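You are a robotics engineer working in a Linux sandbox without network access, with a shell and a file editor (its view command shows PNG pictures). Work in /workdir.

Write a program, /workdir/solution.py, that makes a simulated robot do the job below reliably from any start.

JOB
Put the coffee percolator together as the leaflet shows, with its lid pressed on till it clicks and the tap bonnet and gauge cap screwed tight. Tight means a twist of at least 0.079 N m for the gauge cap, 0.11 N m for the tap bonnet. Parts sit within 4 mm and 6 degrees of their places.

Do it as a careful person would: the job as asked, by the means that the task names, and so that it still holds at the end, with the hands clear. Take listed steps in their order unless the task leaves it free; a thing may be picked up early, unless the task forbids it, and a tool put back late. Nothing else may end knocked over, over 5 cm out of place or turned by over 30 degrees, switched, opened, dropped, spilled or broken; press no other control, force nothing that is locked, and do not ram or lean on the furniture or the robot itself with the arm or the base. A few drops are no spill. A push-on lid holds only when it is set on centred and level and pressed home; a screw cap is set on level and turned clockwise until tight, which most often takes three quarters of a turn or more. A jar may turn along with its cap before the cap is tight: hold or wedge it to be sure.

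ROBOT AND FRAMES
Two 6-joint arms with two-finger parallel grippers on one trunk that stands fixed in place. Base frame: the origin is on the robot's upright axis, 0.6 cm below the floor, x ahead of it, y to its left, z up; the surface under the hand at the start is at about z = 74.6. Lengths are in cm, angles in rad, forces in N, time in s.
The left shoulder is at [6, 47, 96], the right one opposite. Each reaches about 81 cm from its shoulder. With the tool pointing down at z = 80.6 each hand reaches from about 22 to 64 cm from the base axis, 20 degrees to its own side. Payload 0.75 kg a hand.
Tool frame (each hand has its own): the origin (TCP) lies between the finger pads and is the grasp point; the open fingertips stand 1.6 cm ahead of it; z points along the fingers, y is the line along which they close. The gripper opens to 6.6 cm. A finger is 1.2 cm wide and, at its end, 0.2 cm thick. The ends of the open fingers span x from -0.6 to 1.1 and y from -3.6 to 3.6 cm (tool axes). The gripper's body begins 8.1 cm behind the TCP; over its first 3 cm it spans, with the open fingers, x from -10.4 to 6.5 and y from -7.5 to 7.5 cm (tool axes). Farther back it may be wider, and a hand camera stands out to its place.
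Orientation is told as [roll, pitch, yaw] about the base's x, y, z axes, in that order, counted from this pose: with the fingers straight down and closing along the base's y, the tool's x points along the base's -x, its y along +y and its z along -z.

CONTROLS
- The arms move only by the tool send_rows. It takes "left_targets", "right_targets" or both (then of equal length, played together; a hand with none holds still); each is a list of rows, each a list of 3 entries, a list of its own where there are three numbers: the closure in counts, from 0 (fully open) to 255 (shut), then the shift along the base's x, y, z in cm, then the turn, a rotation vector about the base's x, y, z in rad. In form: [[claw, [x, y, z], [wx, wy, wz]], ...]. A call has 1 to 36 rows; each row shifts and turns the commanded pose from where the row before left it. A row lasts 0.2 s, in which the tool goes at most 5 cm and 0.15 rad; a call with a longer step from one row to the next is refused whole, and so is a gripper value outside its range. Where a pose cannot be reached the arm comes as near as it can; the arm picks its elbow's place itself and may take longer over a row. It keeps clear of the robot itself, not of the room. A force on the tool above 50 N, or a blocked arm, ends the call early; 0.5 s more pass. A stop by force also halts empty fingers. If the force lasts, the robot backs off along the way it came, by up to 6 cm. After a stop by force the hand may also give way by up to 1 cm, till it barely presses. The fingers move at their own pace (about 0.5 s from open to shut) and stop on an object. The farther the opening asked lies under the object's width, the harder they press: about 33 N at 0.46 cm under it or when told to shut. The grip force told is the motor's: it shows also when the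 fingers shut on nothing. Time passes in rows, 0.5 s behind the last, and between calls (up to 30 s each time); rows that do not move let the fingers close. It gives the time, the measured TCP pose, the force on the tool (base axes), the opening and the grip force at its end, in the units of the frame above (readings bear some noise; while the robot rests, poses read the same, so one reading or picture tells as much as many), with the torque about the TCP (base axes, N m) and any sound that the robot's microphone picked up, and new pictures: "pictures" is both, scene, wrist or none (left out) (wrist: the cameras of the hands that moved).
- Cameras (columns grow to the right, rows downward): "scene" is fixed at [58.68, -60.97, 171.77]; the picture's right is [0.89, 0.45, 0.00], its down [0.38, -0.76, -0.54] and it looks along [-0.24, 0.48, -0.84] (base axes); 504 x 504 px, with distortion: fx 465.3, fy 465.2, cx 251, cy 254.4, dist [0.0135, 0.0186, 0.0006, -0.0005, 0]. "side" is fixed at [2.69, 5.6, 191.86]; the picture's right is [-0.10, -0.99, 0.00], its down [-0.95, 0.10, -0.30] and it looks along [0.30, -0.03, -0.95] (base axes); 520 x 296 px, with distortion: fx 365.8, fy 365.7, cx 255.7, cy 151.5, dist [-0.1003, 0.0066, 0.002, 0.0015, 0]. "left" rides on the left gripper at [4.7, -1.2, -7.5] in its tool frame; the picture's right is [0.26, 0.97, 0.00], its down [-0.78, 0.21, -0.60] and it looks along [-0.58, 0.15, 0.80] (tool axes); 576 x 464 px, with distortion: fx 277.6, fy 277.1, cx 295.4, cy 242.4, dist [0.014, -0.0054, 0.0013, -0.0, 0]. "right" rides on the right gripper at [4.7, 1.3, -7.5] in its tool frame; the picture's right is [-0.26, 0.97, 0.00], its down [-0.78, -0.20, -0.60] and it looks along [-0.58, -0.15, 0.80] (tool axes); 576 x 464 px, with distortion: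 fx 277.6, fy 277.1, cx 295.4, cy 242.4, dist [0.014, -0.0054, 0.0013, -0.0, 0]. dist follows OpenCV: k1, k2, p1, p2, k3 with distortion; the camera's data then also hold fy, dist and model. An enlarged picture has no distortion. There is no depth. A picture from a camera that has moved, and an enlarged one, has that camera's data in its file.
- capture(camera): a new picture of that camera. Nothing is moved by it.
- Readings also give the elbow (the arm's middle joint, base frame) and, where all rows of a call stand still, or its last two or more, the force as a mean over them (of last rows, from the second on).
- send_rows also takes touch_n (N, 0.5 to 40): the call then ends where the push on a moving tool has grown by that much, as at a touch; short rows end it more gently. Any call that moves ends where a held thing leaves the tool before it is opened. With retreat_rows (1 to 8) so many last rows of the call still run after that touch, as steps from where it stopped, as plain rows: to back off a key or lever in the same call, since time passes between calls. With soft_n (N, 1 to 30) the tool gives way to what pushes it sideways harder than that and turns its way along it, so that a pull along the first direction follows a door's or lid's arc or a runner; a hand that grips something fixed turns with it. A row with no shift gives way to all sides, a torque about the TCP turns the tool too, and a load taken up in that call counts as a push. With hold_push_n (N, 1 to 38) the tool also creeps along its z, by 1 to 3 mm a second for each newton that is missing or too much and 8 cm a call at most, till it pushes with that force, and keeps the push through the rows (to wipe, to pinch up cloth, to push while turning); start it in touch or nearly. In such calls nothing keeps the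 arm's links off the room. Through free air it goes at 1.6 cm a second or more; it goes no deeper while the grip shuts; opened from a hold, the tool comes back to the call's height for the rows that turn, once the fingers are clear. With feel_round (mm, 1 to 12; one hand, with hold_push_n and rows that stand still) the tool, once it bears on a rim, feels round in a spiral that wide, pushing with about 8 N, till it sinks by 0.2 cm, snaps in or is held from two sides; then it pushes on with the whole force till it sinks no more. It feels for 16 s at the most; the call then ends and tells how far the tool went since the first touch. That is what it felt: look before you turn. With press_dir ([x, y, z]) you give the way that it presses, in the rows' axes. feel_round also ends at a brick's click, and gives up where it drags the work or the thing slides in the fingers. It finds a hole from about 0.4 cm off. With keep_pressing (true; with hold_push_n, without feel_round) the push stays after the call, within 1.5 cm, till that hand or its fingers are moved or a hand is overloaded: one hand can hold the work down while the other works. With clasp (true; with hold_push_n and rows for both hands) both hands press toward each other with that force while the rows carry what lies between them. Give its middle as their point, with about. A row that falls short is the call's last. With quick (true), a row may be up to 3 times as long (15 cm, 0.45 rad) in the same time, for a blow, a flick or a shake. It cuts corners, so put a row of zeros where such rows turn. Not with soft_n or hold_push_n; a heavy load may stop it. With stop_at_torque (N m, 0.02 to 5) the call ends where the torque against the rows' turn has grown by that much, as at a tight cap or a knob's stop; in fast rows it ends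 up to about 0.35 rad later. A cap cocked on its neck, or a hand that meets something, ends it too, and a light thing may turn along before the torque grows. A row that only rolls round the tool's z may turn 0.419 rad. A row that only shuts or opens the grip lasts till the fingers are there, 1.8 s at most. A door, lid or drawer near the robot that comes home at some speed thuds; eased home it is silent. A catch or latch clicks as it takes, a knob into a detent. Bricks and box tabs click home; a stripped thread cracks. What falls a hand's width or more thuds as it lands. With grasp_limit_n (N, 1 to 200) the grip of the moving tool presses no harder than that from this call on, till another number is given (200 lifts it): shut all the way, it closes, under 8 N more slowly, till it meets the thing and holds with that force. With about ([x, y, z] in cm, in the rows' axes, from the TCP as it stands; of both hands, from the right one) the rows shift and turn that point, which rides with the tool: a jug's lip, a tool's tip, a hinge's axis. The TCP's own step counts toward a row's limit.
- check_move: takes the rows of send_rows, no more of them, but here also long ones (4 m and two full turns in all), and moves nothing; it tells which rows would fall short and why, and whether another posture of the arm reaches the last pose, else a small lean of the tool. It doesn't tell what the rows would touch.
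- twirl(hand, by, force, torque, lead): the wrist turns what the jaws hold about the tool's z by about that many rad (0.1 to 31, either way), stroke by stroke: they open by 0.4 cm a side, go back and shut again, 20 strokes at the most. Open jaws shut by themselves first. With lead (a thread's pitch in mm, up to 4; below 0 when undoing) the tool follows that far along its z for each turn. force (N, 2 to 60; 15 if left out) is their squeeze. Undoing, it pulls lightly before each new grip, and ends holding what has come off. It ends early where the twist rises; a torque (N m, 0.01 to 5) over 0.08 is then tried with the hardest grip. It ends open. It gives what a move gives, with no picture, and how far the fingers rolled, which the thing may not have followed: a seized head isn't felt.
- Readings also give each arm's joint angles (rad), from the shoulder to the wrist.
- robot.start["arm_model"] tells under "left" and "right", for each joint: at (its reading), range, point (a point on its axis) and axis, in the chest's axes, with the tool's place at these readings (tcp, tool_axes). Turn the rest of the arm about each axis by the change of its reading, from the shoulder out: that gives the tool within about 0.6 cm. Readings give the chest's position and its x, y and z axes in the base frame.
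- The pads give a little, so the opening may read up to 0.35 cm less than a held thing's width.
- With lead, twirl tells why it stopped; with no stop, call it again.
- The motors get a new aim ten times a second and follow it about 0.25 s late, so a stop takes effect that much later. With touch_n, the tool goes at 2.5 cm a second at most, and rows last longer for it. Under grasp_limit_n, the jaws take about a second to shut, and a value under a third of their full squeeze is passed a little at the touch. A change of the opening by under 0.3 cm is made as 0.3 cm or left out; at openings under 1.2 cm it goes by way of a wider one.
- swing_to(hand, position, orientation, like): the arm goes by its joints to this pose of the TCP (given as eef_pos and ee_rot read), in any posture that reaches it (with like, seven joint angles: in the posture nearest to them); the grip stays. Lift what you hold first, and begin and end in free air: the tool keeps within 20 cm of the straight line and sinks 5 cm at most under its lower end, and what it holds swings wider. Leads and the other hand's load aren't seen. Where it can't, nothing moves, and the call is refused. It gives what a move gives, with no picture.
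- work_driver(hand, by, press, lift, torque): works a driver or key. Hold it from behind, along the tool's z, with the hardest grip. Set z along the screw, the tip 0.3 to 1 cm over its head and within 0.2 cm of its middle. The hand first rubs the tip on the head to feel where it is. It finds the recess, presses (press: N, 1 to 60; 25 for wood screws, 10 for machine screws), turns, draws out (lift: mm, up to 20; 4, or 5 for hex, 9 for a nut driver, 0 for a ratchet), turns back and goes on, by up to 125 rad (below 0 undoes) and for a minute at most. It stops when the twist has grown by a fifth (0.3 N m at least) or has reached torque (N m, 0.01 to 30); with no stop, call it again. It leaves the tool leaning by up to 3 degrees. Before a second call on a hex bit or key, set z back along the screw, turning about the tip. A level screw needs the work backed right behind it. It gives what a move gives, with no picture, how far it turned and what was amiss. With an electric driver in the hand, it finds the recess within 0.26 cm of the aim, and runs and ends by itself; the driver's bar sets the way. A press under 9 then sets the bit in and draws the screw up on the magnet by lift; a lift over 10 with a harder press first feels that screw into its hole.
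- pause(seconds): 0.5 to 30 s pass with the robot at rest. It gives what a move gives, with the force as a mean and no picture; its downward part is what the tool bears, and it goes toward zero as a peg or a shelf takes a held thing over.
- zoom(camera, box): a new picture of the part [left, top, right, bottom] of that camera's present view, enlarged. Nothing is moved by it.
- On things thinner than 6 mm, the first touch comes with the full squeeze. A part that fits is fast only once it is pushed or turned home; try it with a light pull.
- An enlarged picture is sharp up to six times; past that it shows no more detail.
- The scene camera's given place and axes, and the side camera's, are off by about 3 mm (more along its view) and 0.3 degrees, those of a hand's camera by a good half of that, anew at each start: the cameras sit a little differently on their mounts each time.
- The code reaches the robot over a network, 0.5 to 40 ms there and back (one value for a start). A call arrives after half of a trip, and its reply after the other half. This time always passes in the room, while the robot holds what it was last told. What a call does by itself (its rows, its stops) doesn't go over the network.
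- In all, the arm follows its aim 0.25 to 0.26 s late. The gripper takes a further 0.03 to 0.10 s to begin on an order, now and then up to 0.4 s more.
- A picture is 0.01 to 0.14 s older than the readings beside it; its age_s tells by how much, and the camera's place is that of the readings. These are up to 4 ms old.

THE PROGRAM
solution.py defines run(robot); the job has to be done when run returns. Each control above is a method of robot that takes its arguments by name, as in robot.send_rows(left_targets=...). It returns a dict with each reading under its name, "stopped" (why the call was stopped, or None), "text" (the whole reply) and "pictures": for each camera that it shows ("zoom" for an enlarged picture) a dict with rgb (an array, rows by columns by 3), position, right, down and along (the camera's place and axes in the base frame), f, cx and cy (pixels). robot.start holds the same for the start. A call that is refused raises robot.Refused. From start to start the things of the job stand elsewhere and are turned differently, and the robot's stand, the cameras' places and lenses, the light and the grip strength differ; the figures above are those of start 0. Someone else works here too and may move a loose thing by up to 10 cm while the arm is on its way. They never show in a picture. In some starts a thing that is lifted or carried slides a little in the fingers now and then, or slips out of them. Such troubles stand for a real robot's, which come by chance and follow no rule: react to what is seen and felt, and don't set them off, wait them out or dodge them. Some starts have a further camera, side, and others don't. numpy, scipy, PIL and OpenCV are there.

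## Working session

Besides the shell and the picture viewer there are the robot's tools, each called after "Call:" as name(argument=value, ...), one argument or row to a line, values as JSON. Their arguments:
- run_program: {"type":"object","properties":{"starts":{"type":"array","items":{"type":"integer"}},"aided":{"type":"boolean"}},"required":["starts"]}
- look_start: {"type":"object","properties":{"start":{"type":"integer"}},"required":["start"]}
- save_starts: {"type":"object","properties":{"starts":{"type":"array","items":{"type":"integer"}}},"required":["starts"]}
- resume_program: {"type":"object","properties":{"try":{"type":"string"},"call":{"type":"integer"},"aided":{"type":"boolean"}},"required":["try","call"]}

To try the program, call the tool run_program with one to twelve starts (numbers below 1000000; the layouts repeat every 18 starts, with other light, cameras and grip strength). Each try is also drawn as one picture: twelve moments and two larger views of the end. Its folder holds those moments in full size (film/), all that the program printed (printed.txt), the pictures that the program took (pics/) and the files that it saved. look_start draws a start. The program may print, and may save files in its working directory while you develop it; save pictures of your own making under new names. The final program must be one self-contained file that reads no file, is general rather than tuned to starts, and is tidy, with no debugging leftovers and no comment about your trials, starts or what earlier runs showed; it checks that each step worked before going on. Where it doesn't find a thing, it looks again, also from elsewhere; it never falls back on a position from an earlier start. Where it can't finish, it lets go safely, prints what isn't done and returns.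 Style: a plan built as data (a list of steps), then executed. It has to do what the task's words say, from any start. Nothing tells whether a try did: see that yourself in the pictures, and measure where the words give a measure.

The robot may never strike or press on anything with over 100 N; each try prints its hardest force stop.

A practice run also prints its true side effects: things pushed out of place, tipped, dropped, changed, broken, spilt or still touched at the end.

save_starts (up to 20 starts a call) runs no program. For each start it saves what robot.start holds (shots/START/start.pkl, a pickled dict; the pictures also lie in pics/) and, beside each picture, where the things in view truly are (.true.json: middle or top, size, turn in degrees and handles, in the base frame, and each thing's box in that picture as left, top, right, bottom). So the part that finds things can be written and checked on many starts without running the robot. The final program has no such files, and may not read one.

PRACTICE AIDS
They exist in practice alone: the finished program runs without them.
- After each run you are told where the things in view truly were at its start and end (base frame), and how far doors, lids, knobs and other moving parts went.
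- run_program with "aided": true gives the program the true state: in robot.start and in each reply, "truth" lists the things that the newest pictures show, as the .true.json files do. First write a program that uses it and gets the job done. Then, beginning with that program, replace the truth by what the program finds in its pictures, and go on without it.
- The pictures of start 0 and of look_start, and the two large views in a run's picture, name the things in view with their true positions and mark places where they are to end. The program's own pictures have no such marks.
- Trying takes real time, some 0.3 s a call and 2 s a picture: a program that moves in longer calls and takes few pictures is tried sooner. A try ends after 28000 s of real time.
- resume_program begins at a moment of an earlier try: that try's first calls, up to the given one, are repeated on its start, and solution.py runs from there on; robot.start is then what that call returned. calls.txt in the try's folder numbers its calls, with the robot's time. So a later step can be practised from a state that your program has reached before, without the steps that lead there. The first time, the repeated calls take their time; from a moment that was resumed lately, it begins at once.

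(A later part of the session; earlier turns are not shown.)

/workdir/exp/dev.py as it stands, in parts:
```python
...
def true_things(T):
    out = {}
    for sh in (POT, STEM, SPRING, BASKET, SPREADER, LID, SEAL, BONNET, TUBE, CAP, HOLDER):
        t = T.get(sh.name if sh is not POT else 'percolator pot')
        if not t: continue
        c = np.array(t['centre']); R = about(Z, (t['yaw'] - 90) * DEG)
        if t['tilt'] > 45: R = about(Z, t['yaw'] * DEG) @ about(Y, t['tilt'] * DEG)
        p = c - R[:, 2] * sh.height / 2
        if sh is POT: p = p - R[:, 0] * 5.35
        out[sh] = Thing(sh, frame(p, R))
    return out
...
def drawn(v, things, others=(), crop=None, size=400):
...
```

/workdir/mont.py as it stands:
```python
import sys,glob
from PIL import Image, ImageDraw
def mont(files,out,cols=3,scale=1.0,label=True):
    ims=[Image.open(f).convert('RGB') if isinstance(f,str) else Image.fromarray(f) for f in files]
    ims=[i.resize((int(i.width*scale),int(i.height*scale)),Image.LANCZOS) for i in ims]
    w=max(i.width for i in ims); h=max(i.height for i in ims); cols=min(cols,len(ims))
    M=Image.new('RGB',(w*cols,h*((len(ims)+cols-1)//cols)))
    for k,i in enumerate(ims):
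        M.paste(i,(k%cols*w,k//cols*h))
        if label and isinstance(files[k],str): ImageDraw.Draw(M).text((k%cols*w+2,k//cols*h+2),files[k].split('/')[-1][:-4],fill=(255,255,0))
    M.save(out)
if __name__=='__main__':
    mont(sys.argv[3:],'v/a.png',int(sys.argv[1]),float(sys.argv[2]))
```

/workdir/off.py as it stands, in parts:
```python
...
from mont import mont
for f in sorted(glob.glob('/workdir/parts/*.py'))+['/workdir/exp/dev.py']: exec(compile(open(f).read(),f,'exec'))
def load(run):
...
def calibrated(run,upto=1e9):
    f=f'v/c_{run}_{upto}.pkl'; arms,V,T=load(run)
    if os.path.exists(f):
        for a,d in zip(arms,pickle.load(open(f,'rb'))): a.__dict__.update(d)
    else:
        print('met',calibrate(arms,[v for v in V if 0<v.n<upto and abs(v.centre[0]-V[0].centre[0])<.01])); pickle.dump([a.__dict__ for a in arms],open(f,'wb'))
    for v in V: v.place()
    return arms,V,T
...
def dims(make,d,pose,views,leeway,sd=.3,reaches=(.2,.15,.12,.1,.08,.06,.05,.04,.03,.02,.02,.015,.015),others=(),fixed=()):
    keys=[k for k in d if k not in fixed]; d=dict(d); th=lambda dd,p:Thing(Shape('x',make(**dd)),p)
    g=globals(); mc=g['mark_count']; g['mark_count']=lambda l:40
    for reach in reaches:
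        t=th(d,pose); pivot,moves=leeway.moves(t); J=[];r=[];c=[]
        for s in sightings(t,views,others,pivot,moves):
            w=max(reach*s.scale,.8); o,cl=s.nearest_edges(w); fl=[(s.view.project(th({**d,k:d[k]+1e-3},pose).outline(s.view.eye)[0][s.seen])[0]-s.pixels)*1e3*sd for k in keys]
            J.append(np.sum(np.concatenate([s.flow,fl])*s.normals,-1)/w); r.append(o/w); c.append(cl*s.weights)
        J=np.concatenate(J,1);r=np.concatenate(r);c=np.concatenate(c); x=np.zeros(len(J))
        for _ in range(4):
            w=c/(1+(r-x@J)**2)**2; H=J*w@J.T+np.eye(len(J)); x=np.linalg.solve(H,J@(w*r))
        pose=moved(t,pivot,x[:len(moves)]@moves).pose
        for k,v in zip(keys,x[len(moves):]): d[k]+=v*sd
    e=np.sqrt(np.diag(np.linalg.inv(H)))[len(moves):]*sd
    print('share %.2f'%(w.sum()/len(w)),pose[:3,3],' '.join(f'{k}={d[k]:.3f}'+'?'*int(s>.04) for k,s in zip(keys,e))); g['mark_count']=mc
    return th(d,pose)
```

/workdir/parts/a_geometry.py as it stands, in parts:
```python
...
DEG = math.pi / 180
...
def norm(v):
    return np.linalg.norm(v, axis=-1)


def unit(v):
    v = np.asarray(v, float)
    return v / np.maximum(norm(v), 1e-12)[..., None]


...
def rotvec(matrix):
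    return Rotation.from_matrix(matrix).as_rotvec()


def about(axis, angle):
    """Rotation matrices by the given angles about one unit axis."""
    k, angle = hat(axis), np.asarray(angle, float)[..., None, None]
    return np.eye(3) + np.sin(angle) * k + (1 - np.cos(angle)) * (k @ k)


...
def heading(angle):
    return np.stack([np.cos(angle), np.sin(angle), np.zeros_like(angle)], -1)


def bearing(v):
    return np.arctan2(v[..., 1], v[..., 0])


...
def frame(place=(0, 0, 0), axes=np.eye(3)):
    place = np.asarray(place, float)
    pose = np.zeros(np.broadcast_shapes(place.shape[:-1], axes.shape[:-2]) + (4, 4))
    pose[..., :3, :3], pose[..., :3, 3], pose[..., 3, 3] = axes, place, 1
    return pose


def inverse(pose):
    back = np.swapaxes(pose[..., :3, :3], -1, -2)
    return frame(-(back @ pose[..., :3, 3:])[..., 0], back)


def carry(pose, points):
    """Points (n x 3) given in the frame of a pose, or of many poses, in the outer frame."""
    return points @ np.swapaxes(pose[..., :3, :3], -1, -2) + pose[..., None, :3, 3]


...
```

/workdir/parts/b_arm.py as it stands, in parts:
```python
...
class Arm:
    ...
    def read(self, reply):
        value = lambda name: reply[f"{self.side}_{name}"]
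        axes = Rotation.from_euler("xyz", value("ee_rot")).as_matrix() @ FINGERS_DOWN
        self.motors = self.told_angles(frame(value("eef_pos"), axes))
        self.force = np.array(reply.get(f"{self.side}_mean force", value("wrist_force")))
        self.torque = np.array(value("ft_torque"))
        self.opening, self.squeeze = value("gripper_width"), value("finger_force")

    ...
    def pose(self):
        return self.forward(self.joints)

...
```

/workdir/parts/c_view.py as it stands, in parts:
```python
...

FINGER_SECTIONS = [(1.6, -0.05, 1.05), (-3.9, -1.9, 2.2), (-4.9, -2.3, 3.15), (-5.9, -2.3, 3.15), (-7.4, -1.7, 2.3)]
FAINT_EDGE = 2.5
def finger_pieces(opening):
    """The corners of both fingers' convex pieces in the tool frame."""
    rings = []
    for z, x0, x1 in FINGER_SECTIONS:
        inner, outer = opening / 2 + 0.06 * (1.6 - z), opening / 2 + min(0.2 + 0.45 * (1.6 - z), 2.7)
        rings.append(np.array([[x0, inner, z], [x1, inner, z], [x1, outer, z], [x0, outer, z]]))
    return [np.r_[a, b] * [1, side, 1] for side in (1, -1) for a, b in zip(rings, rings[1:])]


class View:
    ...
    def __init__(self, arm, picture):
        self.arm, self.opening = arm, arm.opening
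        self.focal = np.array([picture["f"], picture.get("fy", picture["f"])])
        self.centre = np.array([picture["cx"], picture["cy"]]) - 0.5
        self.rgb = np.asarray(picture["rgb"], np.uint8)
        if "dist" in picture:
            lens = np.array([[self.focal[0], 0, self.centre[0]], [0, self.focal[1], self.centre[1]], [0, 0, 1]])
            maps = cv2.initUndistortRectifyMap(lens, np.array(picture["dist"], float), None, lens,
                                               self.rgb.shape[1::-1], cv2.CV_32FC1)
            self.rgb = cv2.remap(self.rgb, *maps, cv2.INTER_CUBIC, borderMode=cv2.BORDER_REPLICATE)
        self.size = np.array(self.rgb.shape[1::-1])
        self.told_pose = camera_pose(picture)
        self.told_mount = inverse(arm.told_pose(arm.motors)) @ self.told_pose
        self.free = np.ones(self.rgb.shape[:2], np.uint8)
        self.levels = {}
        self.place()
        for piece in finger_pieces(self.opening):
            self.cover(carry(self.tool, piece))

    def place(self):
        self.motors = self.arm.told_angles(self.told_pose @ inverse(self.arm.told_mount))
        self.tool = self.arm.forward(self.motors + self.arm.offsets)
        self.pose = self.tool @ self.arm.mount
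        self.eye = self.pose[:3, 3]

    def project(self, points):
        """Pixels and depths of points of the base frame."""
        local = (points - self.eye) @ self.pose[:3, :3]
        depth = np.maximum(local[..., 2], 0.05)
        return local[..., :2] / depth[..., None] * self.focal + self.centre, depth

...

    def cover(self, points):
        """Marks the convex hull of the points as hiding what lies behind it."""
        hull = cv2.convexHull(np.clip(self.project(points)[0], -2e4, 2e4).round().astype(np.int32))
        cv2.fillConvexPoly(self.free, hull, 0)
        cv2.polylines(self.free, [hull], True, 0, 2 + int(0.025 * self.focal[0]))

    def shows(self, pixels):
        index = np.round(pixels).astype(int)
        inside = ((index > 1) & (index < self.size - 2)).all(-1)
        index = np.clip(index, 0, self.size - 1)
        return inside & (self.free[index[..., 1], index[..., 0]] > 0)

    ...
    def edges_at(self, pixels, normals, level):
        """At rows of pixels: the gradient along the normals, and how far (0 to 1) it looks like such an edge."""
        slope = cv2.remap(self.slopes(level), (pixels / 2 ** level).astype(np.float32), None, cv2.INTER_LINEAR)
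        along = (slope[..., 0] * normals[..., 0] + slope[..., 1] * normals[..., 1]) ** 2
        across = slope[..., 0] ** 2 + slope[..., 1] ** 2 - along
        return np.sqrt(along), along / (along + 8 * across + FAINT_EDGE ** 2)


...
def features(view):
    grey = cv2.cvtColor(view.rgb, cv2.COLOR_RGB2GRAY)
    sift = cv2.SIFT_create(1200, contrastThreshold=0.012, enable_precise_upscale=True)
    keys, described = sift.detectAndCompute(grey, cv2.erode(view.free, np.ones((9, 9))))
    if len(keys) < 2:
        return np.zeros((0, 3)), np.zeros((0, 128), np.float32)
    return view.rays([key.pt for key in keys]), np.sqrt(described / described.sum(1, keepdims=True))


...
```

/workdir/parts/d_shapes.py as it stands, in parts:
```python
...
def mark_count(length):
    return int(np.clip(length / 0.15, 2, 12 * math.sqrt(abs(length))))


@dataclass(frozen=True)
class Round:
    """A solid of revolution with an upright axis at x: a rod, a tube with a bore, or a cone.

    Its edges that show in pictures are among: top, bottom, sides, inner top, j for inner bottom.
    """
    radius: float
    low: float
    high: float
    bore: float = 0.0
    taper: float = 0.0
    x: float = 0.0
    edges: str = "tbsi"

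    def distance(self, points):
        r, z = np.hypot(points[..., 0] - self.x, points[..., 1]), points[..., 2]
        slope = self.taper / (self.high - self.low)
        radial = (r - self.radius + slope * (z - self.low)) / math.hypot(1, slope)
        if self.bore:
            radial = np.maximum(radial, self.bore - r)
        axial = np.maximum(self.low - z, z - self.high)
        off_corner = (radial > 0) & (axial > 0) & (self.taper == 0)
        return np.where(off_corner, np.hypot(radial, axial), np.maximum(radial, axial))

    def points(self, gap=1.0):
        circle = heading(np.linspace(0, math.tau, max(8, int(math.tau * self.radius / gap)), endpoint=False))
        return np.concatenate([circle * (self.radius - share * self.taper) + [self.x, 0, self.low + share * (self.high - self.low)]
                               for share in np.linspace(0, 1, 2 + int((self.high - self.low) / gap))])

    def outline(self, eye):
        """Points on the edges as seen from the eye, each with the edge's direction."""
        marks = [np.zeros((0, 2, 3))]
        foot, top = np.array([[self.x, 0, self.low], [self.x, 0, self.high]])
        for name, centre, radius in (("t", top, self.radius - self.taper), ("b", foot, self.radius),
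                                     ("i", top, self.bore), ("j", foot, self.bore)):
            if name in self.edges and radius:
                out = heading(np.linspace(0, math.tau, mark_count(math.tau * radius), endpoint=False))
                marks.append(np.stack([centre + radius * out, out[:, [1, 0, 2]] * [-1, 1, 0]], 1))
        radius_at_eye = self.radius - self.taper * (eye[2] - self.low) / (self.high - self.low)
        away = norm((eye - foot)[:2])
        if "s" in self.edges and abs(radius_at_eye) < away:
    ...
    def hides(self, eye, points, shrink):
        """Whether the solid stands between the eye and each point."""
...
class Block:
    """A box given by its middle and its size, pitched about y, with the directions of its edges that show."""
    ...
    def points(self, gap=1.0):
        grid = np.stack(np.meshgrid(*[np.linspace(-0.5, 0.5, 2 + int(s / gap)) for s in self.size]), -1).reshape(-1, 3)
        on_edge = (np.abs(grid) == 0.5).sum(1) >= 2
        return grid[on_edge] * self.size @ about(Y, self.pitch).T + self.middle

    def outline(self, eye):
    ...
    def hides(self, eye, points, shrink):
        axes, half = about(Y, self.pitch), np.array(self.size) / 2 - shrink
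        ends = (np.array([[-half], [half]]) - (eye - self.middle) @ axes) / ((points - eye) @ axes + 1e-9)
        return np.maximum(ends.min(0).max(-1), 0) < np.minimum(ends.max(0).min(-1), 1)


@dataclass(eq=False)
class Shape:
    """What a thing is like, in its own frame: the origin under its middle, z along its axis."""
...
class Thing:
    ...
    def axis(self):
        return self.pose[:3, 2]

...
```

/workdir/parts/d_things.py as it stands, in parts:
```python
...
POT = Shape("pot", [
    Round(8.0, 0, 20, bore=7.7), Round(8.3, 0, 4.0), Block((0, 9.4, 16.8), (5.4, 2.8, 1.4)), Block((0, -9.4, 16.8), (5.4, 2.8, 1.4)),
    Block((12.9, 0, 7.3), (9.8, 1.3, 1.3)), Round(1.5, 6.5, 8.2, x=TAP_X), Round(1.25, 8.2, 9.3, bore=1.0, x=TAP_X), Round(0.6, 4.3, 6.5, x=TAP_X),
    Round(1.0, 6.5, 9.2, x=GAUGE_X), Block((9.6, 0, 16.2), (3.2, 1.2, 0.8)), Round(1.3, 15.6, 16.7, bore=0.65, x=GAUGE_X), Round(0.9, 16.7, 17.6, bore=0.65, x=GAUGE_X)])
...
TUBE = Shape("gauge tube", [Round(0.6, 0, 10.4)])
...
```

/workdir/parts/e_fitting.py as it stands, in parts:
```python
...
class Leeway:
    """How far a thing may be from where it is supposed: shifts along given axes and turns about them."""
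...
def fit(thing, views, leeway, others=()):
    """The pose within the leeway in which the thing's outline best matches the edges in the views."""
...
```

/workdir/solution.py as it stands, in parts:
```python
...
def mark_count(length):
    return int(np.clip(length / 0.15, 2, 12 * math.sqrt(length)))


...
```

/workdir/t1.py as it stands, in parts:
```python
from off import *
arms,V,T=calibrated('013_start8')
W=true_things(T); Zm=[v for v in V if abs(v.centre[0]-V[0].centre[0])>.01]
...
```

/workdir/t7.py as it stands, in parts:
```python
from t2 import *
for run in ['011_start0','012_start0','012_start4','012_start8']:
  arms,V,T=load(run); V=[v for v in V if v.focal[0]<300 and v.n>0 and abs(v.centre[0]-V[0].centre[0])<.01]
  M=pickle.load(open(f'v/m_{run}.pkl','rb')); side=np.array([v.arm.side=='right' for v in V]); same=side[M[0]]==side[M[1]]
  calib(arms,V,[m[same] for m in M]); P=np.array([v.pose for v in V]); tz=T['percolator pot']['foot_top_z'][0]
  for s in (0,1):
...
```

```bash
cd /workdir && sed -i "s/k:d\[k\]+1e-3/k:d[k]+1e-6/; s/-s.pixels)\*1e3\*sd/-s.pixels)*1e6*sd/" off.py && python3 t1.py pot 2>&1 | tail -3 | cut -c1-900
```

```text
pot [59.95 -4.99 74.6 ] share 0.30 [59.61 -5.38 74.71] R=8.016 r=7.704 Rb=8.262 hb=3.929 gx=12.032 tx=17.515 bw=1.430 bh=0.974 bz=7.019 tR=1.487 t0=6.347 t1=8.044 nR=1.312 nb=1.035 n1=8.846 sR=0.650? sr=0.592 s0=4.153 gR=1.043 g0=6.167 g1=8.957 gb=0.885 uw=1.184 uh=0.501 uz=16.154 uR=1.236 u0=15.757 u1=16.559 ub=0.633 kR=0.909 k1=17.356 wR=2.382 wb=2.054 w0=6.196 w1=6.196 hx=4.784 hy=10.721 hz=16.637 hh=1.685
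```

View /workdir/v/a.png

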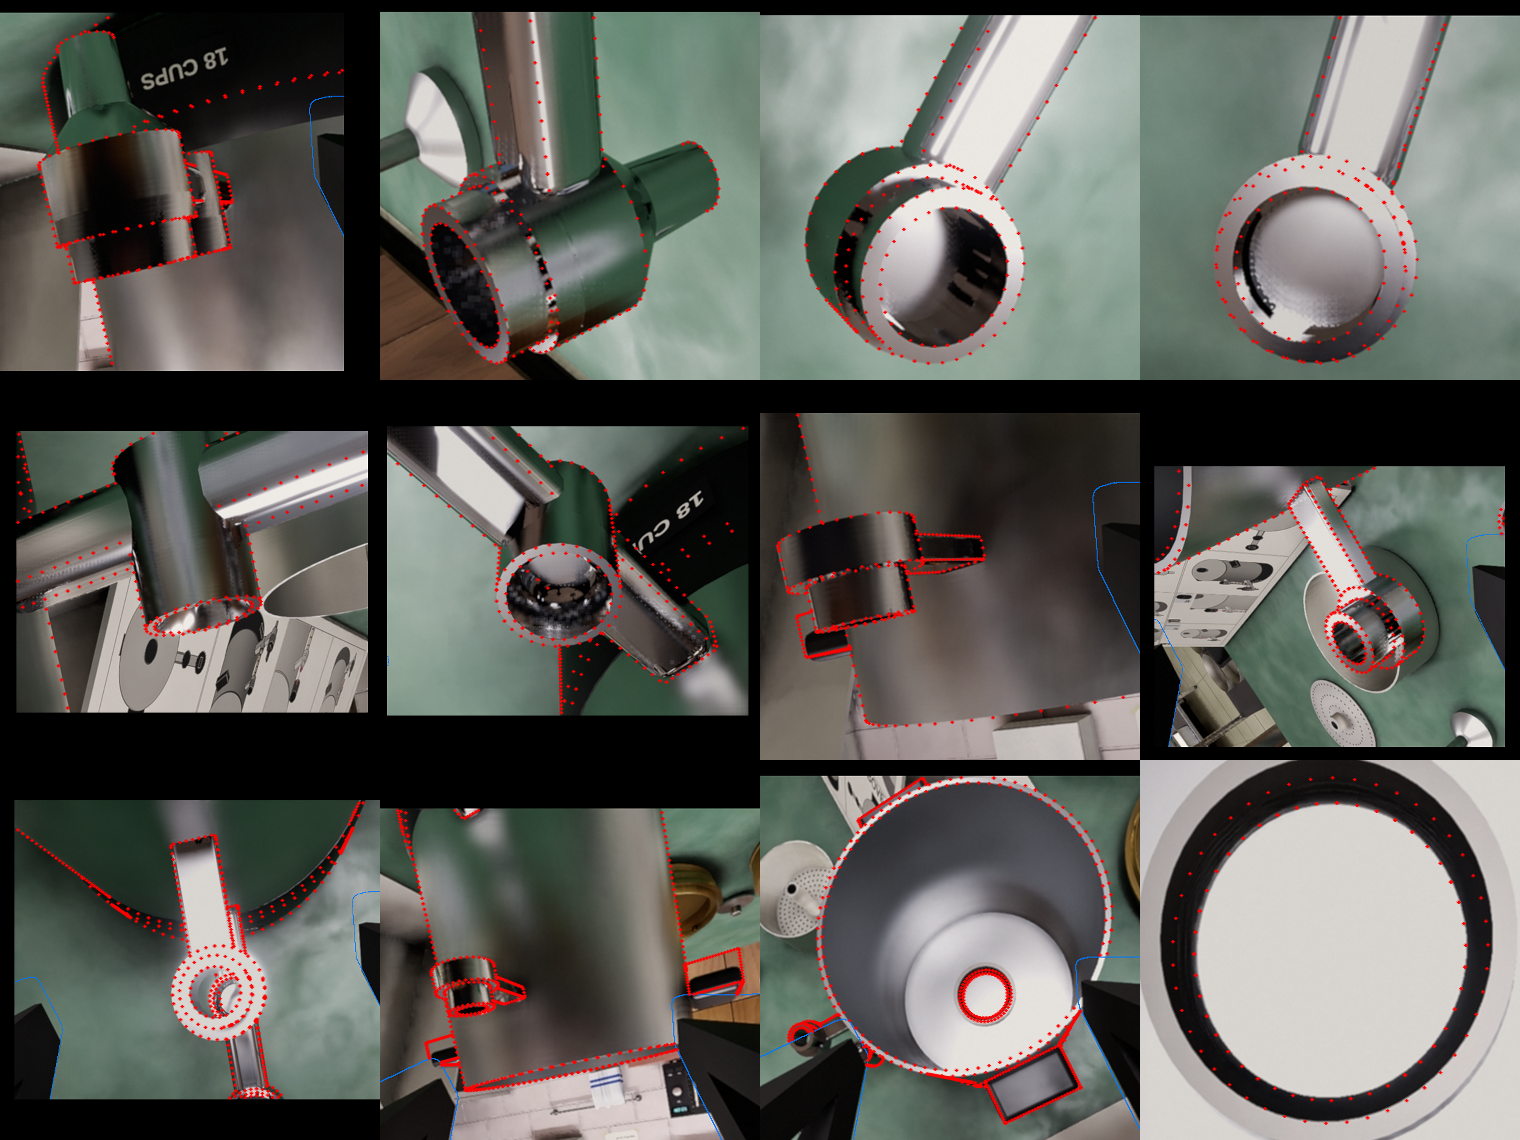

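```bash
cd /workdir && cat > t2.py <<'E'
from off import *
arms,V,T=calibrated('013_start8')
W=true_things(T); P=W[POT].pose.copy(); P[:3,3]=(59.61,-5.38,74.66)
def rz(pose,views,rs,zs,hide):
    A=np.zeros((len(zs),len(rs))); out=heading(np.linspace(0,math.tau,72,endpoint=False)); N=A+1e-3
    for v in views:
      for i,z in enumerate(zs):
        p=carry(pose,rs[:,None,None]*out+z*Z); px,_=v.project(p); n=unit((v.project(p+.01*np.cross(Z,out)@pose[:3,:3].T)[0]-px)[...,::-1]*[1,-1])
        ok=v.shows(px)&~hide.hides(v.eye,p.reshape(-1,3)).reshape(p.shape[:2]); g=v.edges_at(px,n,0)[0]
        A[i]+=(np.sqrt(g)*ok).sum(1); N[i]+=ok.sum(1)
    return A/(N+10)
wall=Thing(Shape('w',[Round(8,0,20,bore=7.7)]),P)
vs=[v for v in V if v.n in(134,136,138,140,131,120,119)]
print([(v.n,carry(inverse(P),v.eye[None])[0]) for v in vs])
A=rz(P,vs,np.arange(1.8,2.9,.01),np.arange(4,9,.05),wall); B=rz(P,vs,np.arange(7,7.7,.02),np.arange(4,9,.05),wall)
print('floor',4+.05*B[:,-1].argmax())
im=cv2.applyColorMap(cv2.resize((255*(A/A.max())**2).astype('u1')[::-1],(550,500)),cv2.COLORMAP_TURBO)[...,::-1].copy()
for k in range(11): cv2.putText(im,'%.1f'%(1.8+k*.1),(k*50,495),0,.4,(255,255,255)); cv2.line(im,(k*50+2,0),(k*50+2,480),(90,90,90))
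for k in range(5): cv2.putText(im,'%d'%(4+k),(0,497-100*k),0,.4,(255,255,255))
TP=W[TUBE].pose.copy(); TP[:3,3]=(44.46,-46.63,75.16); zs=np.arange(2.5,10.4,.02); red=0
for v in V:
    if 184<v.n<=196 and v.arm.side=='right':
        p=TP[:3,3]+zs[:,None]*Z+.6*heading(bearing(v.eye-TP[:3,3])); c=cv2.remap(v.rgb,v.project(p)[0][None].astype('f4'),None,1)[0].astype(float); red=red+(c[:,0]-c[:,1])
from scipy.signal import find_peaks
k,pr=find_peaks(red,prominence=red.max()*.2,width=1); print('bands',zs[k],pr['widths']*.02)
v=[v for v in V if v.n==139][0]; f=v.rgb.copy(); f=(255*(f/255.)**.5).astype('u1')
for pc in finger_pieces(v.opening):
    for p in v.project(carry(v.tool,pc))[0]: cv2.circle(f,tuple(np.clip(p,-999,999).round().astype(int)),2,(255,0,0),-1)
mont([im,f],'v/a.png',2)
E
python3 t2.py
```

```text
[(119, array([12.68,  0.91, 29.85])), (120, array([12.68,  0.91, 29.85])), (131, array([13.95,  4.36, 35.5 ])), (134, array([ 0.54,  9.71, 38.59])), (136, array([ 3.46,  4.79, 41.59])), (138, array([ 2.41,  4.37, 33.76])), (140, array([ 2.14,  4.16, 32.17]))]
floor 6.15
bands [3.78 5.2  6.6  7.98] [0.16 0.17 0.15 0.16]
```

View /workdir/v/a.png

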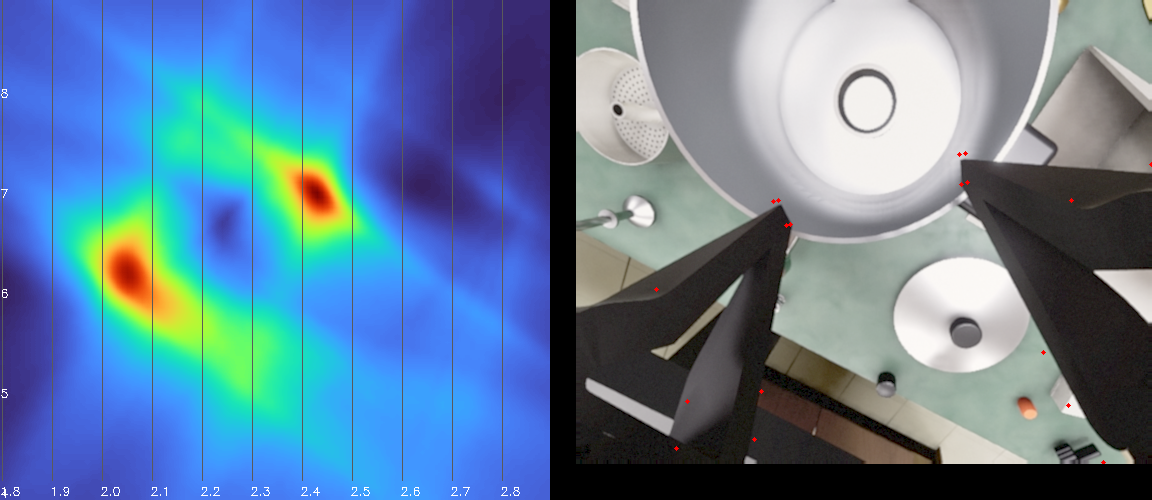

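```bash
cd /workdir && cat > t2.py <<'E'
from off import *
ims=[];ors=[]
for run in ('011_start0','012_start4','013_start8'):
    arms,V,T=calibrated(run)
    for a in arms:
        vs=[v for v in V if v.arm is a and abs(v.centre[0]-V[0].centre[0])<.01]; m=np.mean([v.rgb for v in vs],0); v=vs[0]
        for s in (1,-1):
            x,z=np.meshgrid(np.arange(3.5,-3,-.02),np.arange(2.2,-6,-.02),indexing='ij'); p=np.stack([x,s*(v.opening/2+.06*(1.6-z)),z],-1)
            im=cv2.remap(m.astype('f4'),v.project(carry(v.tool,p))[0].astype('f4'),None,1); g=im.mean(2)
            gx=ndimage.gaussian_filter(np.sqrt(g),1.5,order=(1,0)); gz=ndimage.gaussian_filter(np.sqrt(g),1.5,order=(0,1))
            col=lambda zz:int((2.2-zz)/.02)
            print(run,a.side,s,'tip z %.2f'%(2.2-.02*gz[150:165,:60].mean(0).argmin()),'low x',np.array([3.5-.02*(160+gx[160:,col(zz)].argmax()) for zz in (1.3,0,-1,-2,-3)]),'high',np.array([3.5-.02*gx[:160,col(zz)].argmin() for zz in (1.3,0,-1,-2,-3)]))
    lf=T['leafletL']; F=frame([*lf['centre'][:2],lf['foot_top_z'][0]+.2],about(Z,(lf['yaw']+90)*DEG))
    x,y=np.meshgrid(np.arange(30,-45,-.125),np.arange(45,-115,-.125),indexing='ij'); p=carry(F,np.stack([x,y,0*x],-1)); st=[]
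    for v in V[:30]:
        px,d=v.project(p); im=cv2.remap(v.rgb,px.astype('f4'),None,1).astype('f2'); im[~v.shows(px)|(d<3)]=np.nan; st.append(im)
    st=np.array(st); gr=np.nanmean(np.where(np.isnan(st[...,0]),np.nan,(st[...,1]>st[...,0]*1.08)&(st[...,1]>st[...,2])),0)
    im=np.nan_to_num(np.nanmean(st.astype('f4'),0)); im[...,2]=np.nan_to_num(gr)*255; im=im.astype('u1')
    for k in range(-110,45,10): cv2.putText(im,str(k),((45-k)*8,595),0,.5,(255,255,0)); cv2.line(im,((45-k)*8,0),((45-k)*8,600),(120,120,0))
    for k in range(-40,30,10): cv2.putText(im,str(k),(0,(30-k)*8),0,.5,(255,255,0)); cv2.line(im,(0,(30-k)*8),(1280,(30-k)*8),(120,120,0))
    ors.append(im[100:]); del st
mont(ors,'v/a.png',1,.8)
E
python3 t2.py 2>&1 | grep -v -i -e warn -e nanmean
```

```text
011_start0 left 1 tip z 1.60 low x [-0.26 -0.64 -0.96 -1.26 -1.56] high [0.92 1.32 1.6  1.9  0.56]
011_start0 left -1 tip z 1.54 low x [-0.18 -0.5  -0.76 -1.   -1.26] high [0.96 1.42 1.74 2.08 2.42]
011_start0 right 1 tip z 1.52 low x [-0.22 -0.56 -0.8  -1.06 -1.3 ] high [0.96 1.4  1.72 2.04 2.36]
011_start0 right -1 tip z 1.56 low x [-0.24 -0.64 -0.94 -1.24 -1.56] high [0.92 1.3  1.58 1.88 0.54]
met 2015
012_start4 left 1 tip z 1.60 low x [-0.22 -0.62 -0.92 -1.22 -1.54] high [0.96 1.34 1.64 0.58 0.54]
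012_start4 left -1 tip z 1.56 low x [-0.14 -0.48 -0.7  -0.96 -1.22] high [1.   1.46 1.78 2.1  2.44]
012_start4 right 1 tip z 1.54 low x [-0.14 -0.44 -0.68 -0.94 -1.18] high [1.04 1.5  1.84 2.18 2.5 ]
012_start4 right -1 tip z 1.62 low x [-0.2 -0.6 -0.9 -1.2 -1.5] high [1.02 1.4  1.7  0.64 0.62]
013_start8 left 1 tip z 1.62 low x [-0.26 -0.64 -0.94 -1.24 -1.54] high [0.96 1.32 1.6  0.58 0.54]
013_start8 left -1 tip z 1.58 low x [-0.22 -0.56 -0.8  -1.06 -1.32] high [1.   1.42 1.72 2.04 2.36]
013_start8 right 1 tip z 1.50 low x [-0.18 -0.5  -0.78 -1.   -1.28] high [0.98 1.44 1.76 2.1  2.42]
013_start8 right -1 tip z 1.60 low x [-0.22 -0.62 -0.92 -1.2  -1.52] high [0.96 1.34 1.64 1.94 0.58]
```

View /workdir/v/a.png

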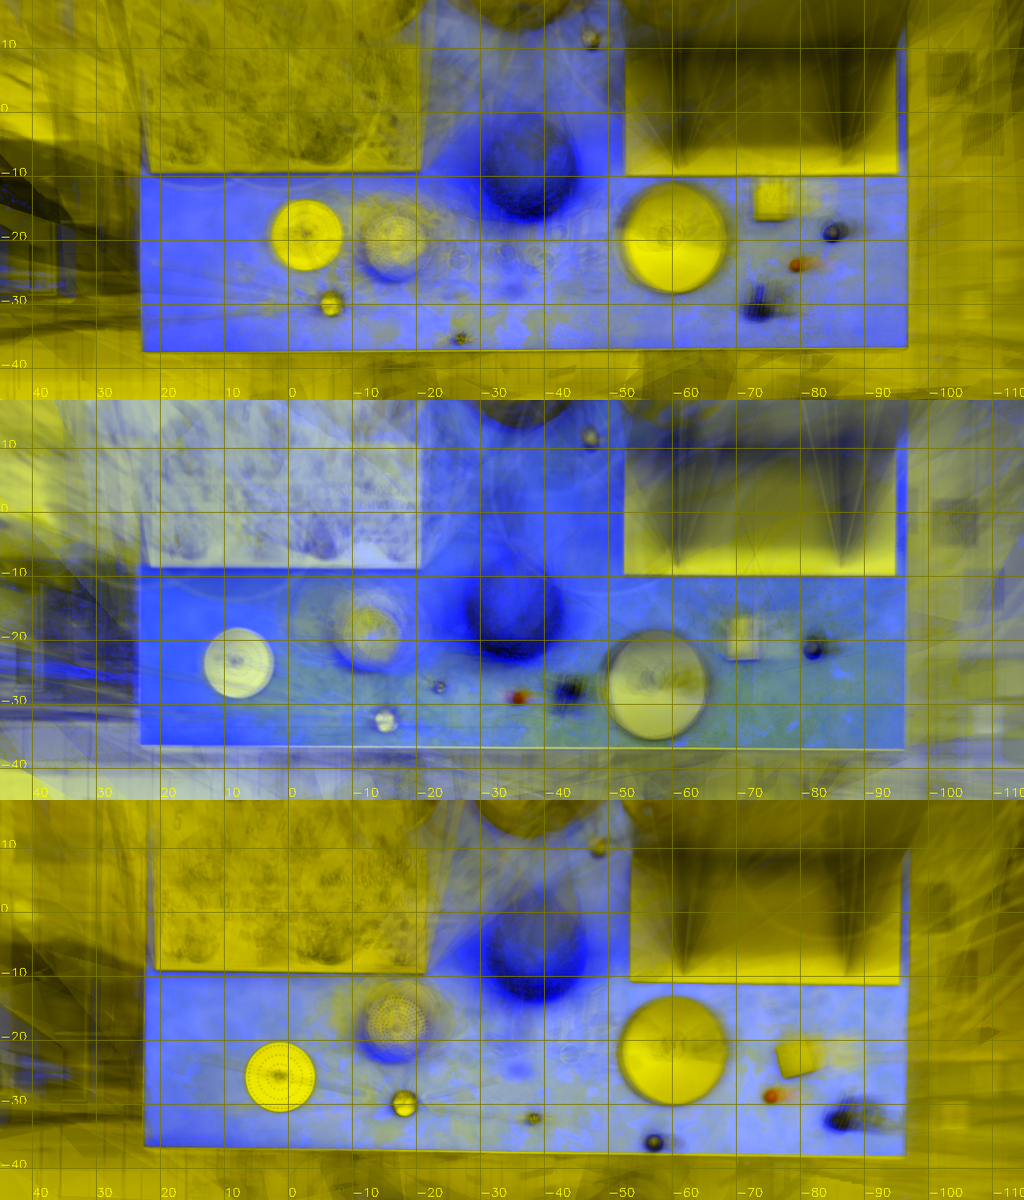

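```bash
cd /workdir && python3 - <<'E'
s=open('parts/c_view.py').read()
s=s.replace("[(1.6, -0.05, 1.05), (-3.9, -1.9, 2.2), (-4.9, -2.3, 3.15), (-5.9, -2.3, 3.15), (-7.4, -1.7, 2.3)]","[(1.6, -0.12, 0.8), (-3.9, -2.15, 2.0), (-4.9, -2.4, 3.15), (-5.9, -2.4, 3.15), (-7.4, -1.7, 2.3)]")
s=s.replace("opening / 2 + 0.06 * (1.6 - z)","opening / 2 + 0.1 * (1.6 - z)").replace("2 + int(0.025 * self.focal[0])","2 + int(0.02 * self.focal[0])")
open('parts/c_view.py','w').write(s)
s=open('parts/d_shapes.py').read()
a,b=s.index('@dataclass(eq=False)\nclass Shape'),s.index('@dataclass(eq=False)\nclass Thing')
s=s[:a]+'''@dataclass(frozen=True)
class Rest:
    """A way to rest on the table: the tilt of the axis, and the heights of the origin and of the clearest outline."""
    outline: float
    tilt: float = 0.0
    height: float = 0.0


@dataclass(frozen=True)
class Grip:
    """Where the fingertips take hold, how wide the thing is there, and the hand's possible turns about z."""
    place: tuple
    width: float
    turns: tuple = tuple(range(0, 360, 15))
    gape: float = 2.2


@dataclass(eq=False)
class Shape:
    """What a thing is like, in its own frame: the origin under its middle, z along its axis.

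    It looks the same after a turn by its period, or after any turn if that is zero.
    """
    name: str
    solids: list
    rests: list = field(default_factory=list)
    grips: list = field(default_factory=list)
    period: int = 0
    reversible: bool = False
    tone: str = "light"

    def __post_init__(self):
        self.points = np.concatenate([solid.points() for solid in self.solids])
        self.low, self.high = self.points.min(0), self.points.max(0)
        self.radius, self.height = norm(self.points[:, :2]).max(), self.high[2]

    def distance(self, points):
        return np.min([solid.distance(points) for solid in self.solids], axis=0)


'''+s[b:]
s=s.replace("math.sqrt(abs(length))","math.sqrt(length)").replace("return int(np.clip(length / 0.15, 2, 12 * math.sqrt(length)))","return max(2, int(min(length / 0.12, 40 + length)))")
open('parts/d_shapes.py','w').write(s)
E
cat > parts/d_things.py <<'E'


# --------------------------------------------------------------------------- the things of the job

GAUGE_X, TAP_X = 12.02, 17.51
POT = Shape("percolator pot", [
    Round(8.0, 6.2, 20, bore=7.7, edges="tsij"), Round(8.0, 5.0, 6.2, edges=""), Round(8.26, 0, 5.0),
    Round(2.8, 6.9, 7.0, bore=2.43, edges="i"), Round(2.8, 6.2, 6.25, bore=2.05, edges="i"),
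    Block((0, 9.35, 16.7), (4.8, 2.7, 1.7)), Block((0, -9.35, 16.7), (4.8, 2.7, 1.7)),
    Block((12.3, 0, 7.05), (8.6, 1.45, 1.05), edges="x"),
    Round(1.49, 6.4, 8.1, bore=1.03, x=TAP_X, edges="tbs"), Round(1.3, 8.1, 8.9, bore=1.03, x=TAP_X, edges="tsi"),
    Round(1.1, 5.8, 6.6, x=TAP_X, edges=""), Round(0.6, 4.2, 5.8, x=TAP_X, edges="bs"),
    Round(1.04, 6.2, 9.0, bore=0.88, x=GAUGE_X), Round(0.9, 6.2, 7.0, x=GAUGE_X, edges=""),
    Block((9.5, 0, 16.2), (3.0, 1.18, 0.5), edges="x"),
    Round(1.24, 15.8, 16.6, bore=0.64, x=GAUGE_X, edges="tbs"), Round(0.9, 16.6, 17.4, bore=0.64, x=GAUGE_X)],
    [Rest(20.0)],
    [Grip((TAP_X, 0, 6.8), 3.0, (0, 180)), Grip((0, 9.7, 16.3), 4.8, (90, 270)), Grip((0, -9.7, 16.3), 4.8, (90, 270))],
    period=360)
STEM = Shape("pump stem", [
    Round(2.0, 0, 0.7), Round(2.0, 0.7, 1.7, taper=1.5, edges="s"), Round(1.05, 4.2, 4.5, edges="t"),
    Round(0.49, 1.7, 13.2, edges="s"), Round(0.49, 13.2, 13.5, taper=0.15, edges="t")],
    [Rest(0.7), Rest(1.2, 96.9, 2.07)], [Grip((0, 0, 11.5), 1.0)])
SPRING = Shape("stem spring", [Round(0.82, 0, 2.2, bore=0.67)],
               [Rest(2.2), Rest(0.9, 90, 0.83)], [Grip((0, 0, 1.0), 1.65)], reversible=True)
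BASKET = Shape("coffee basket", [
    Round(5.2, 0, 4.5, bore=5.03, edges="tsi"), Round(5.1, 0, 0.2, bore=0.56, edges=""), Round(0.8, 0, 4.5, bore=0.56, edges="tsi")],
    [Rest(4.5)], [Grip((0, 0, 3.0), 1.6, gape=1.8)])
SPREADER = Shape("water spreader", [Round(5.4, 0, 0.3, bore=0.56, edges="t"), Round(1.1, 0.3, 1.4, bore=0.56)],
                 [Rest(0.3)], [Grip((0, 0, 0.65), 2.2)])
LID = Shape("percolator lid", [
    Round(7.6, 0, 0.6, edges=""), Round(8.28, 0.6, 1.05, edges="t"), Round(8.28, 1.05, 2.25, taper=7.1, edges=""),
    Round(1.14, 2.25, 3.3, edges="bs"), Round(1.74, 3.3, 4.4, edges="bs"), Round(1.74, 4.4, 4.6, taper=0.1, edges="t")],
    [Rest(1.05)], [Grip((0, 0, 3.2), 3.5)])
SEAL = Shape("tap seal", [
    Round(0.8, 0, 0.4, taper=-0.2, edges="bs"), Round(1.0, 0.4, 1.8, edges="s"), Round(1.0, 1.8, 2.2, taper=0.2, edges="ts")],
    [Rest(2.2), Rest(1.0, 90, 1.0)], [Grip((0, 0, 1.2), 2.0)], reversible=True, tone="orange")
BONNET = Shape("tap bonnet", [
    Round(1.83, 0, 2.1, bore=1.38, edges="tbs"), Round(1.8, 1.4, 2.1, edges=""), Block((0, 0, 3.6), (1.44, 0.74, 3.0))],
    [Rest(2.1), Rest(1.8, 90, 1.8), Rest(1.5, 108, 2.35)], [Grip((0, 0, 3.5), 0.8, (0, 180), 1.6), Grip((0, 0, 0.9), 3.7)],
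    period=180, tone="dark")
TUBE = Shape("gauge tube", [Round(0.59, 0, 10.4, bore=0.39)] +
             [Round(0.6, band - 0.06, band + 0.06, edges="tb") for band in (3.8, 5.2, 6.6, 8.0)],
             [Rest(0.6, 90, 0.6)], [Grip((0, 0, 8.8), 1.2)])
CAP = Shape("gauge cap", [Round(1.37, 0, 2.1, bore=0.98, edges="tbs"), Round(1.35, 1.4, 2.1, edges="")],
            [Rest(2.1), Rest(1.4, 90, 1.36)], [Grip((0, 0, 0.8), 2.75)], tone="dark")
HOLDER = Shape("tube holder", [Block((0, 0, 1.5), (5, 5, 3))], [Rest(3.0)], period=90)

# The table with its two leaflets, the things at its back and the counter beside it; the origin is mid front edge.
TABLE_DEPTH, TABLE_WIDTH = 48.0, 120.0
TABLE_TOP = Shape("table", [Block((37, 0, -0.5), (74, TABLE_WIDTH, 1), edges="")])
BENCH = Shape("bench", [
    Block((37, 0, -0.02), (74, TABLE_WIDTH, 0.04), edges="xy"),
    Block((36.8, 37, 13.3), (0.3, 42, 32.2), 35 * DEG, edges="yz"), Block((37.2, -37, 13.3), (0.3, 42, 32.2), -35 * DEG, edges="yz"),
    Block((37, -37, 0.15), (19.3, 42, 0.3), edges="xy")])
E
python3 - <<'E'
s=open('/workdir/exp/dev.py').read()
s=s.replace("t = T.get(sh.name if sh is not POT else 'percolator pot')","t = T.get(sh.name)")
open('/workdir/exp/dev.py','w').write(s)
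E
cat > t1.py <<'E'
from off import *
ims=[]
for run in ('012_start0','012_start8','012_start4'):
    arms,V,T=calibrated(run); lf=T['leafletL']; F=frame([*lf['centre'][:2],lf['foot_top_z'][0]+.2],about(Z,(lf['yaw']+90)*DEG))@frame((-37,-37,0))
    make=lambda W,lx,ly,lz,L,p,rx,ry,w,bx,bd:[Block((37,0,-.02),(74,W,.04),edges='xy'),Block((lx,ly,lz),(.2,w,L),p/10,edges='yz'),Block((rx,ry,lz),(.2,w,L),-p/10,edges='yz'),Block((bx,ry,.15),(bd,w,.3),edges='xy')]
    best=None
    for p in (25,28,31,35):
        L=26.4/math.cos(p*DEG); h=L*math.sin(p*DEG)/2
        d=dict(W=120,lx=27.5+h,ly=37,lz=13.3,L=L,p=p*DEG*10,rx=46.5-h,ry=-37,w=42,bx=37,bd=19.3); lw=Leeway((.5,.5,.3),(.005,.005,.01))
        f=fit(Thing(Shape('x',make(**d)),F),V,lw)
        if best is None or f.share>best[0].share: best=f,d
    t=dims(make,best[1],best[0].thing.pose,V,lw,reaches=(1,.8,.6,.5,.4,.3,.2,.2,.15,.1,.1)); print(rotvec(t.pose[:3,:3])/DEG)
ims=[drawn(v,[t],size=480) for v in V[8:40:6]]
mont(ims,'v/a.png',3)
E
python3 t1.py
```

```text
met 1924
share 0.37 [27.03  0.77 74.67] W=119.745 lx=35.282 ly=36.935 lz=13.515 L=30.129 p=5.248 rx=38.612 ry=-37.001 w=42.125 bx=36.517 bd=19.030
[ 0.09 -0.71 -1.59]
share 0.34 [28.19 -4.82 74.43] W=119.603 lx=35.346 ly=36.903 lz=13.433 L=30.132 p=5.286 rx=38.703 ry=-37.027 w=42.134 bx=36.447 bd=18.909
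[ 0.01 -0.48  1.23]
share 0.36 [32.52  2.97 74.16] W=119.899 lx=35.323 ly=36.934 lz=13.646 L=30.274 p=5.234 rx=38.757 ry=-37.008 w=42.272 bx=36.476 bd=18.779
[-0.12 -0.38  4.67]
```

View /workdir/v/a.png

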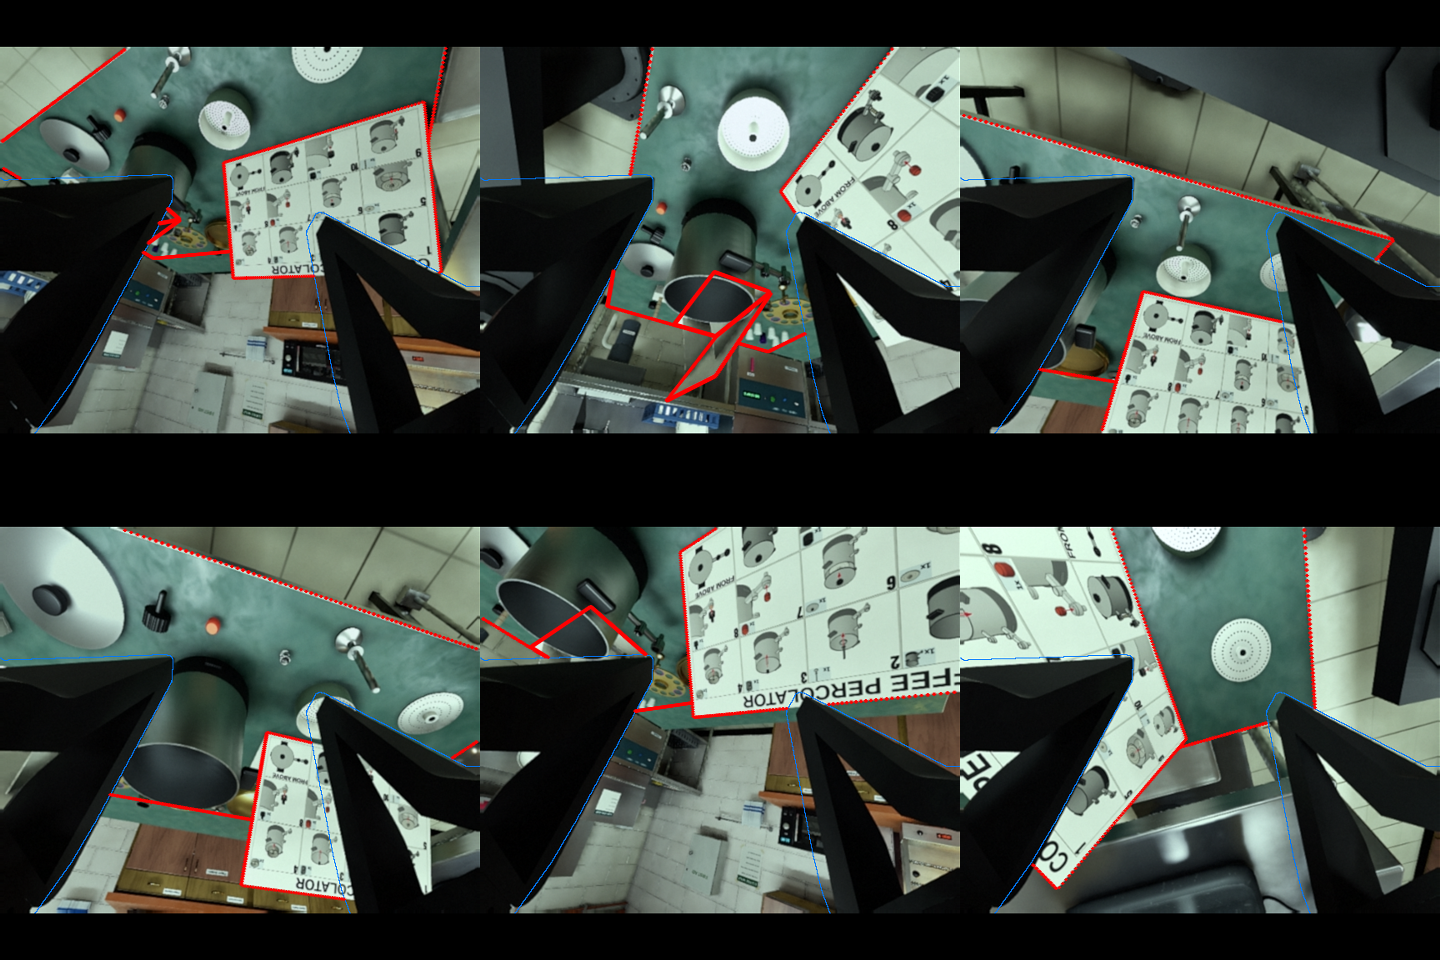

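```bash
cd /workdir && python3 - <<'E'
s=open('parts/c_view.py').read()
s=s.replace('''        self.free = np.ones(self.rgb.shape[:2], np.uint8)
        self.levels = {}
        self.place()
        for piece in finger_pieces(self.opening):
            self.cover(carry(self.tool, piece))

    def place(self):
''','''        self.levels = {}
        self.place()

    def place(self):
        """Works out by the arm's calibration where the camera was and what the fingers hide."""
''').replace('''        self.eye = self.pose[:3, 3]
''','''        self.eye = self.pose[:3, 3]
        self.free = np.ones(self.rgb.shape[:2], np.uint8)
        for piece in finger_pieces(self.opening):
            hull = cv2.convexHull(np.clip(self.project(carry(self.tool, piece))[0], -2e4, 2e4).round().astype(np.int32))
            cv2.fillConvexPoly(self.free, hull, 0)
            cv2.polylines(self.free, [hull], True, 0, 2 + int(0.02 * self.focal[0]))
''')
a,b=s.index('    def cover('),s.index('    def shows(')
s=s[:a]+s[b:]
s=s.replace("cv2.erode(view.free, np.ones((9, 9)))","cv2.erode(view.free, np.ones((15, 15)))")
open('parts/c_view.py','w').write(s)
s=open('t1.py').read()
s=s.replace("(.005,.005,.01)","(0,0,.01)").replace("lambda W,","lambda D,W,").replace("Block((37,0,-.02),(74,W,.04)","Block((D/2,0,-.02),(D,W,.04)").replace("for p in (25,28,31,35):","for p,D in ((30,72),(30,74),(30,75),(30,76),(30,78),(30,80)):").replace("d=dict(W=120","d=dict(D=D,W=120").replace("26.4/","26.1/")
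open('t1.py','w').write(s)
E
python3 t1.py
```

```text
share 0.37 [27.26  0.78 74.97] D=73.751? W=119.726 lx=34.887 ly=36.920 lz=13.734 L=30.097 p=5.188 rx=38.065 ry=-37.005 w=42.132 bx=36.517 bd=19.494
[ 0.    0.   -1.61]
share 0.33 [28.18 -4.81 74.63] D=74.641? W=119.603 lx=35.224 ly=36.902 lz=13.542 L=30.149 p=5.196 rx=38.562 ry=-37.034 w=42.144 bx=36.529 bd=19.025
[0.   0.   1.21]
share 0.36 [32.49  2.92 74.4 ] D=74.356? W=119.835 lx=35.277 ly=36.995 lz=13.540 L=30.283 p=5.146 rx=38.689 ry=-36.974 w=42.273 bx=37.049? bd=19.878?
[0.  0.  4.7]
```

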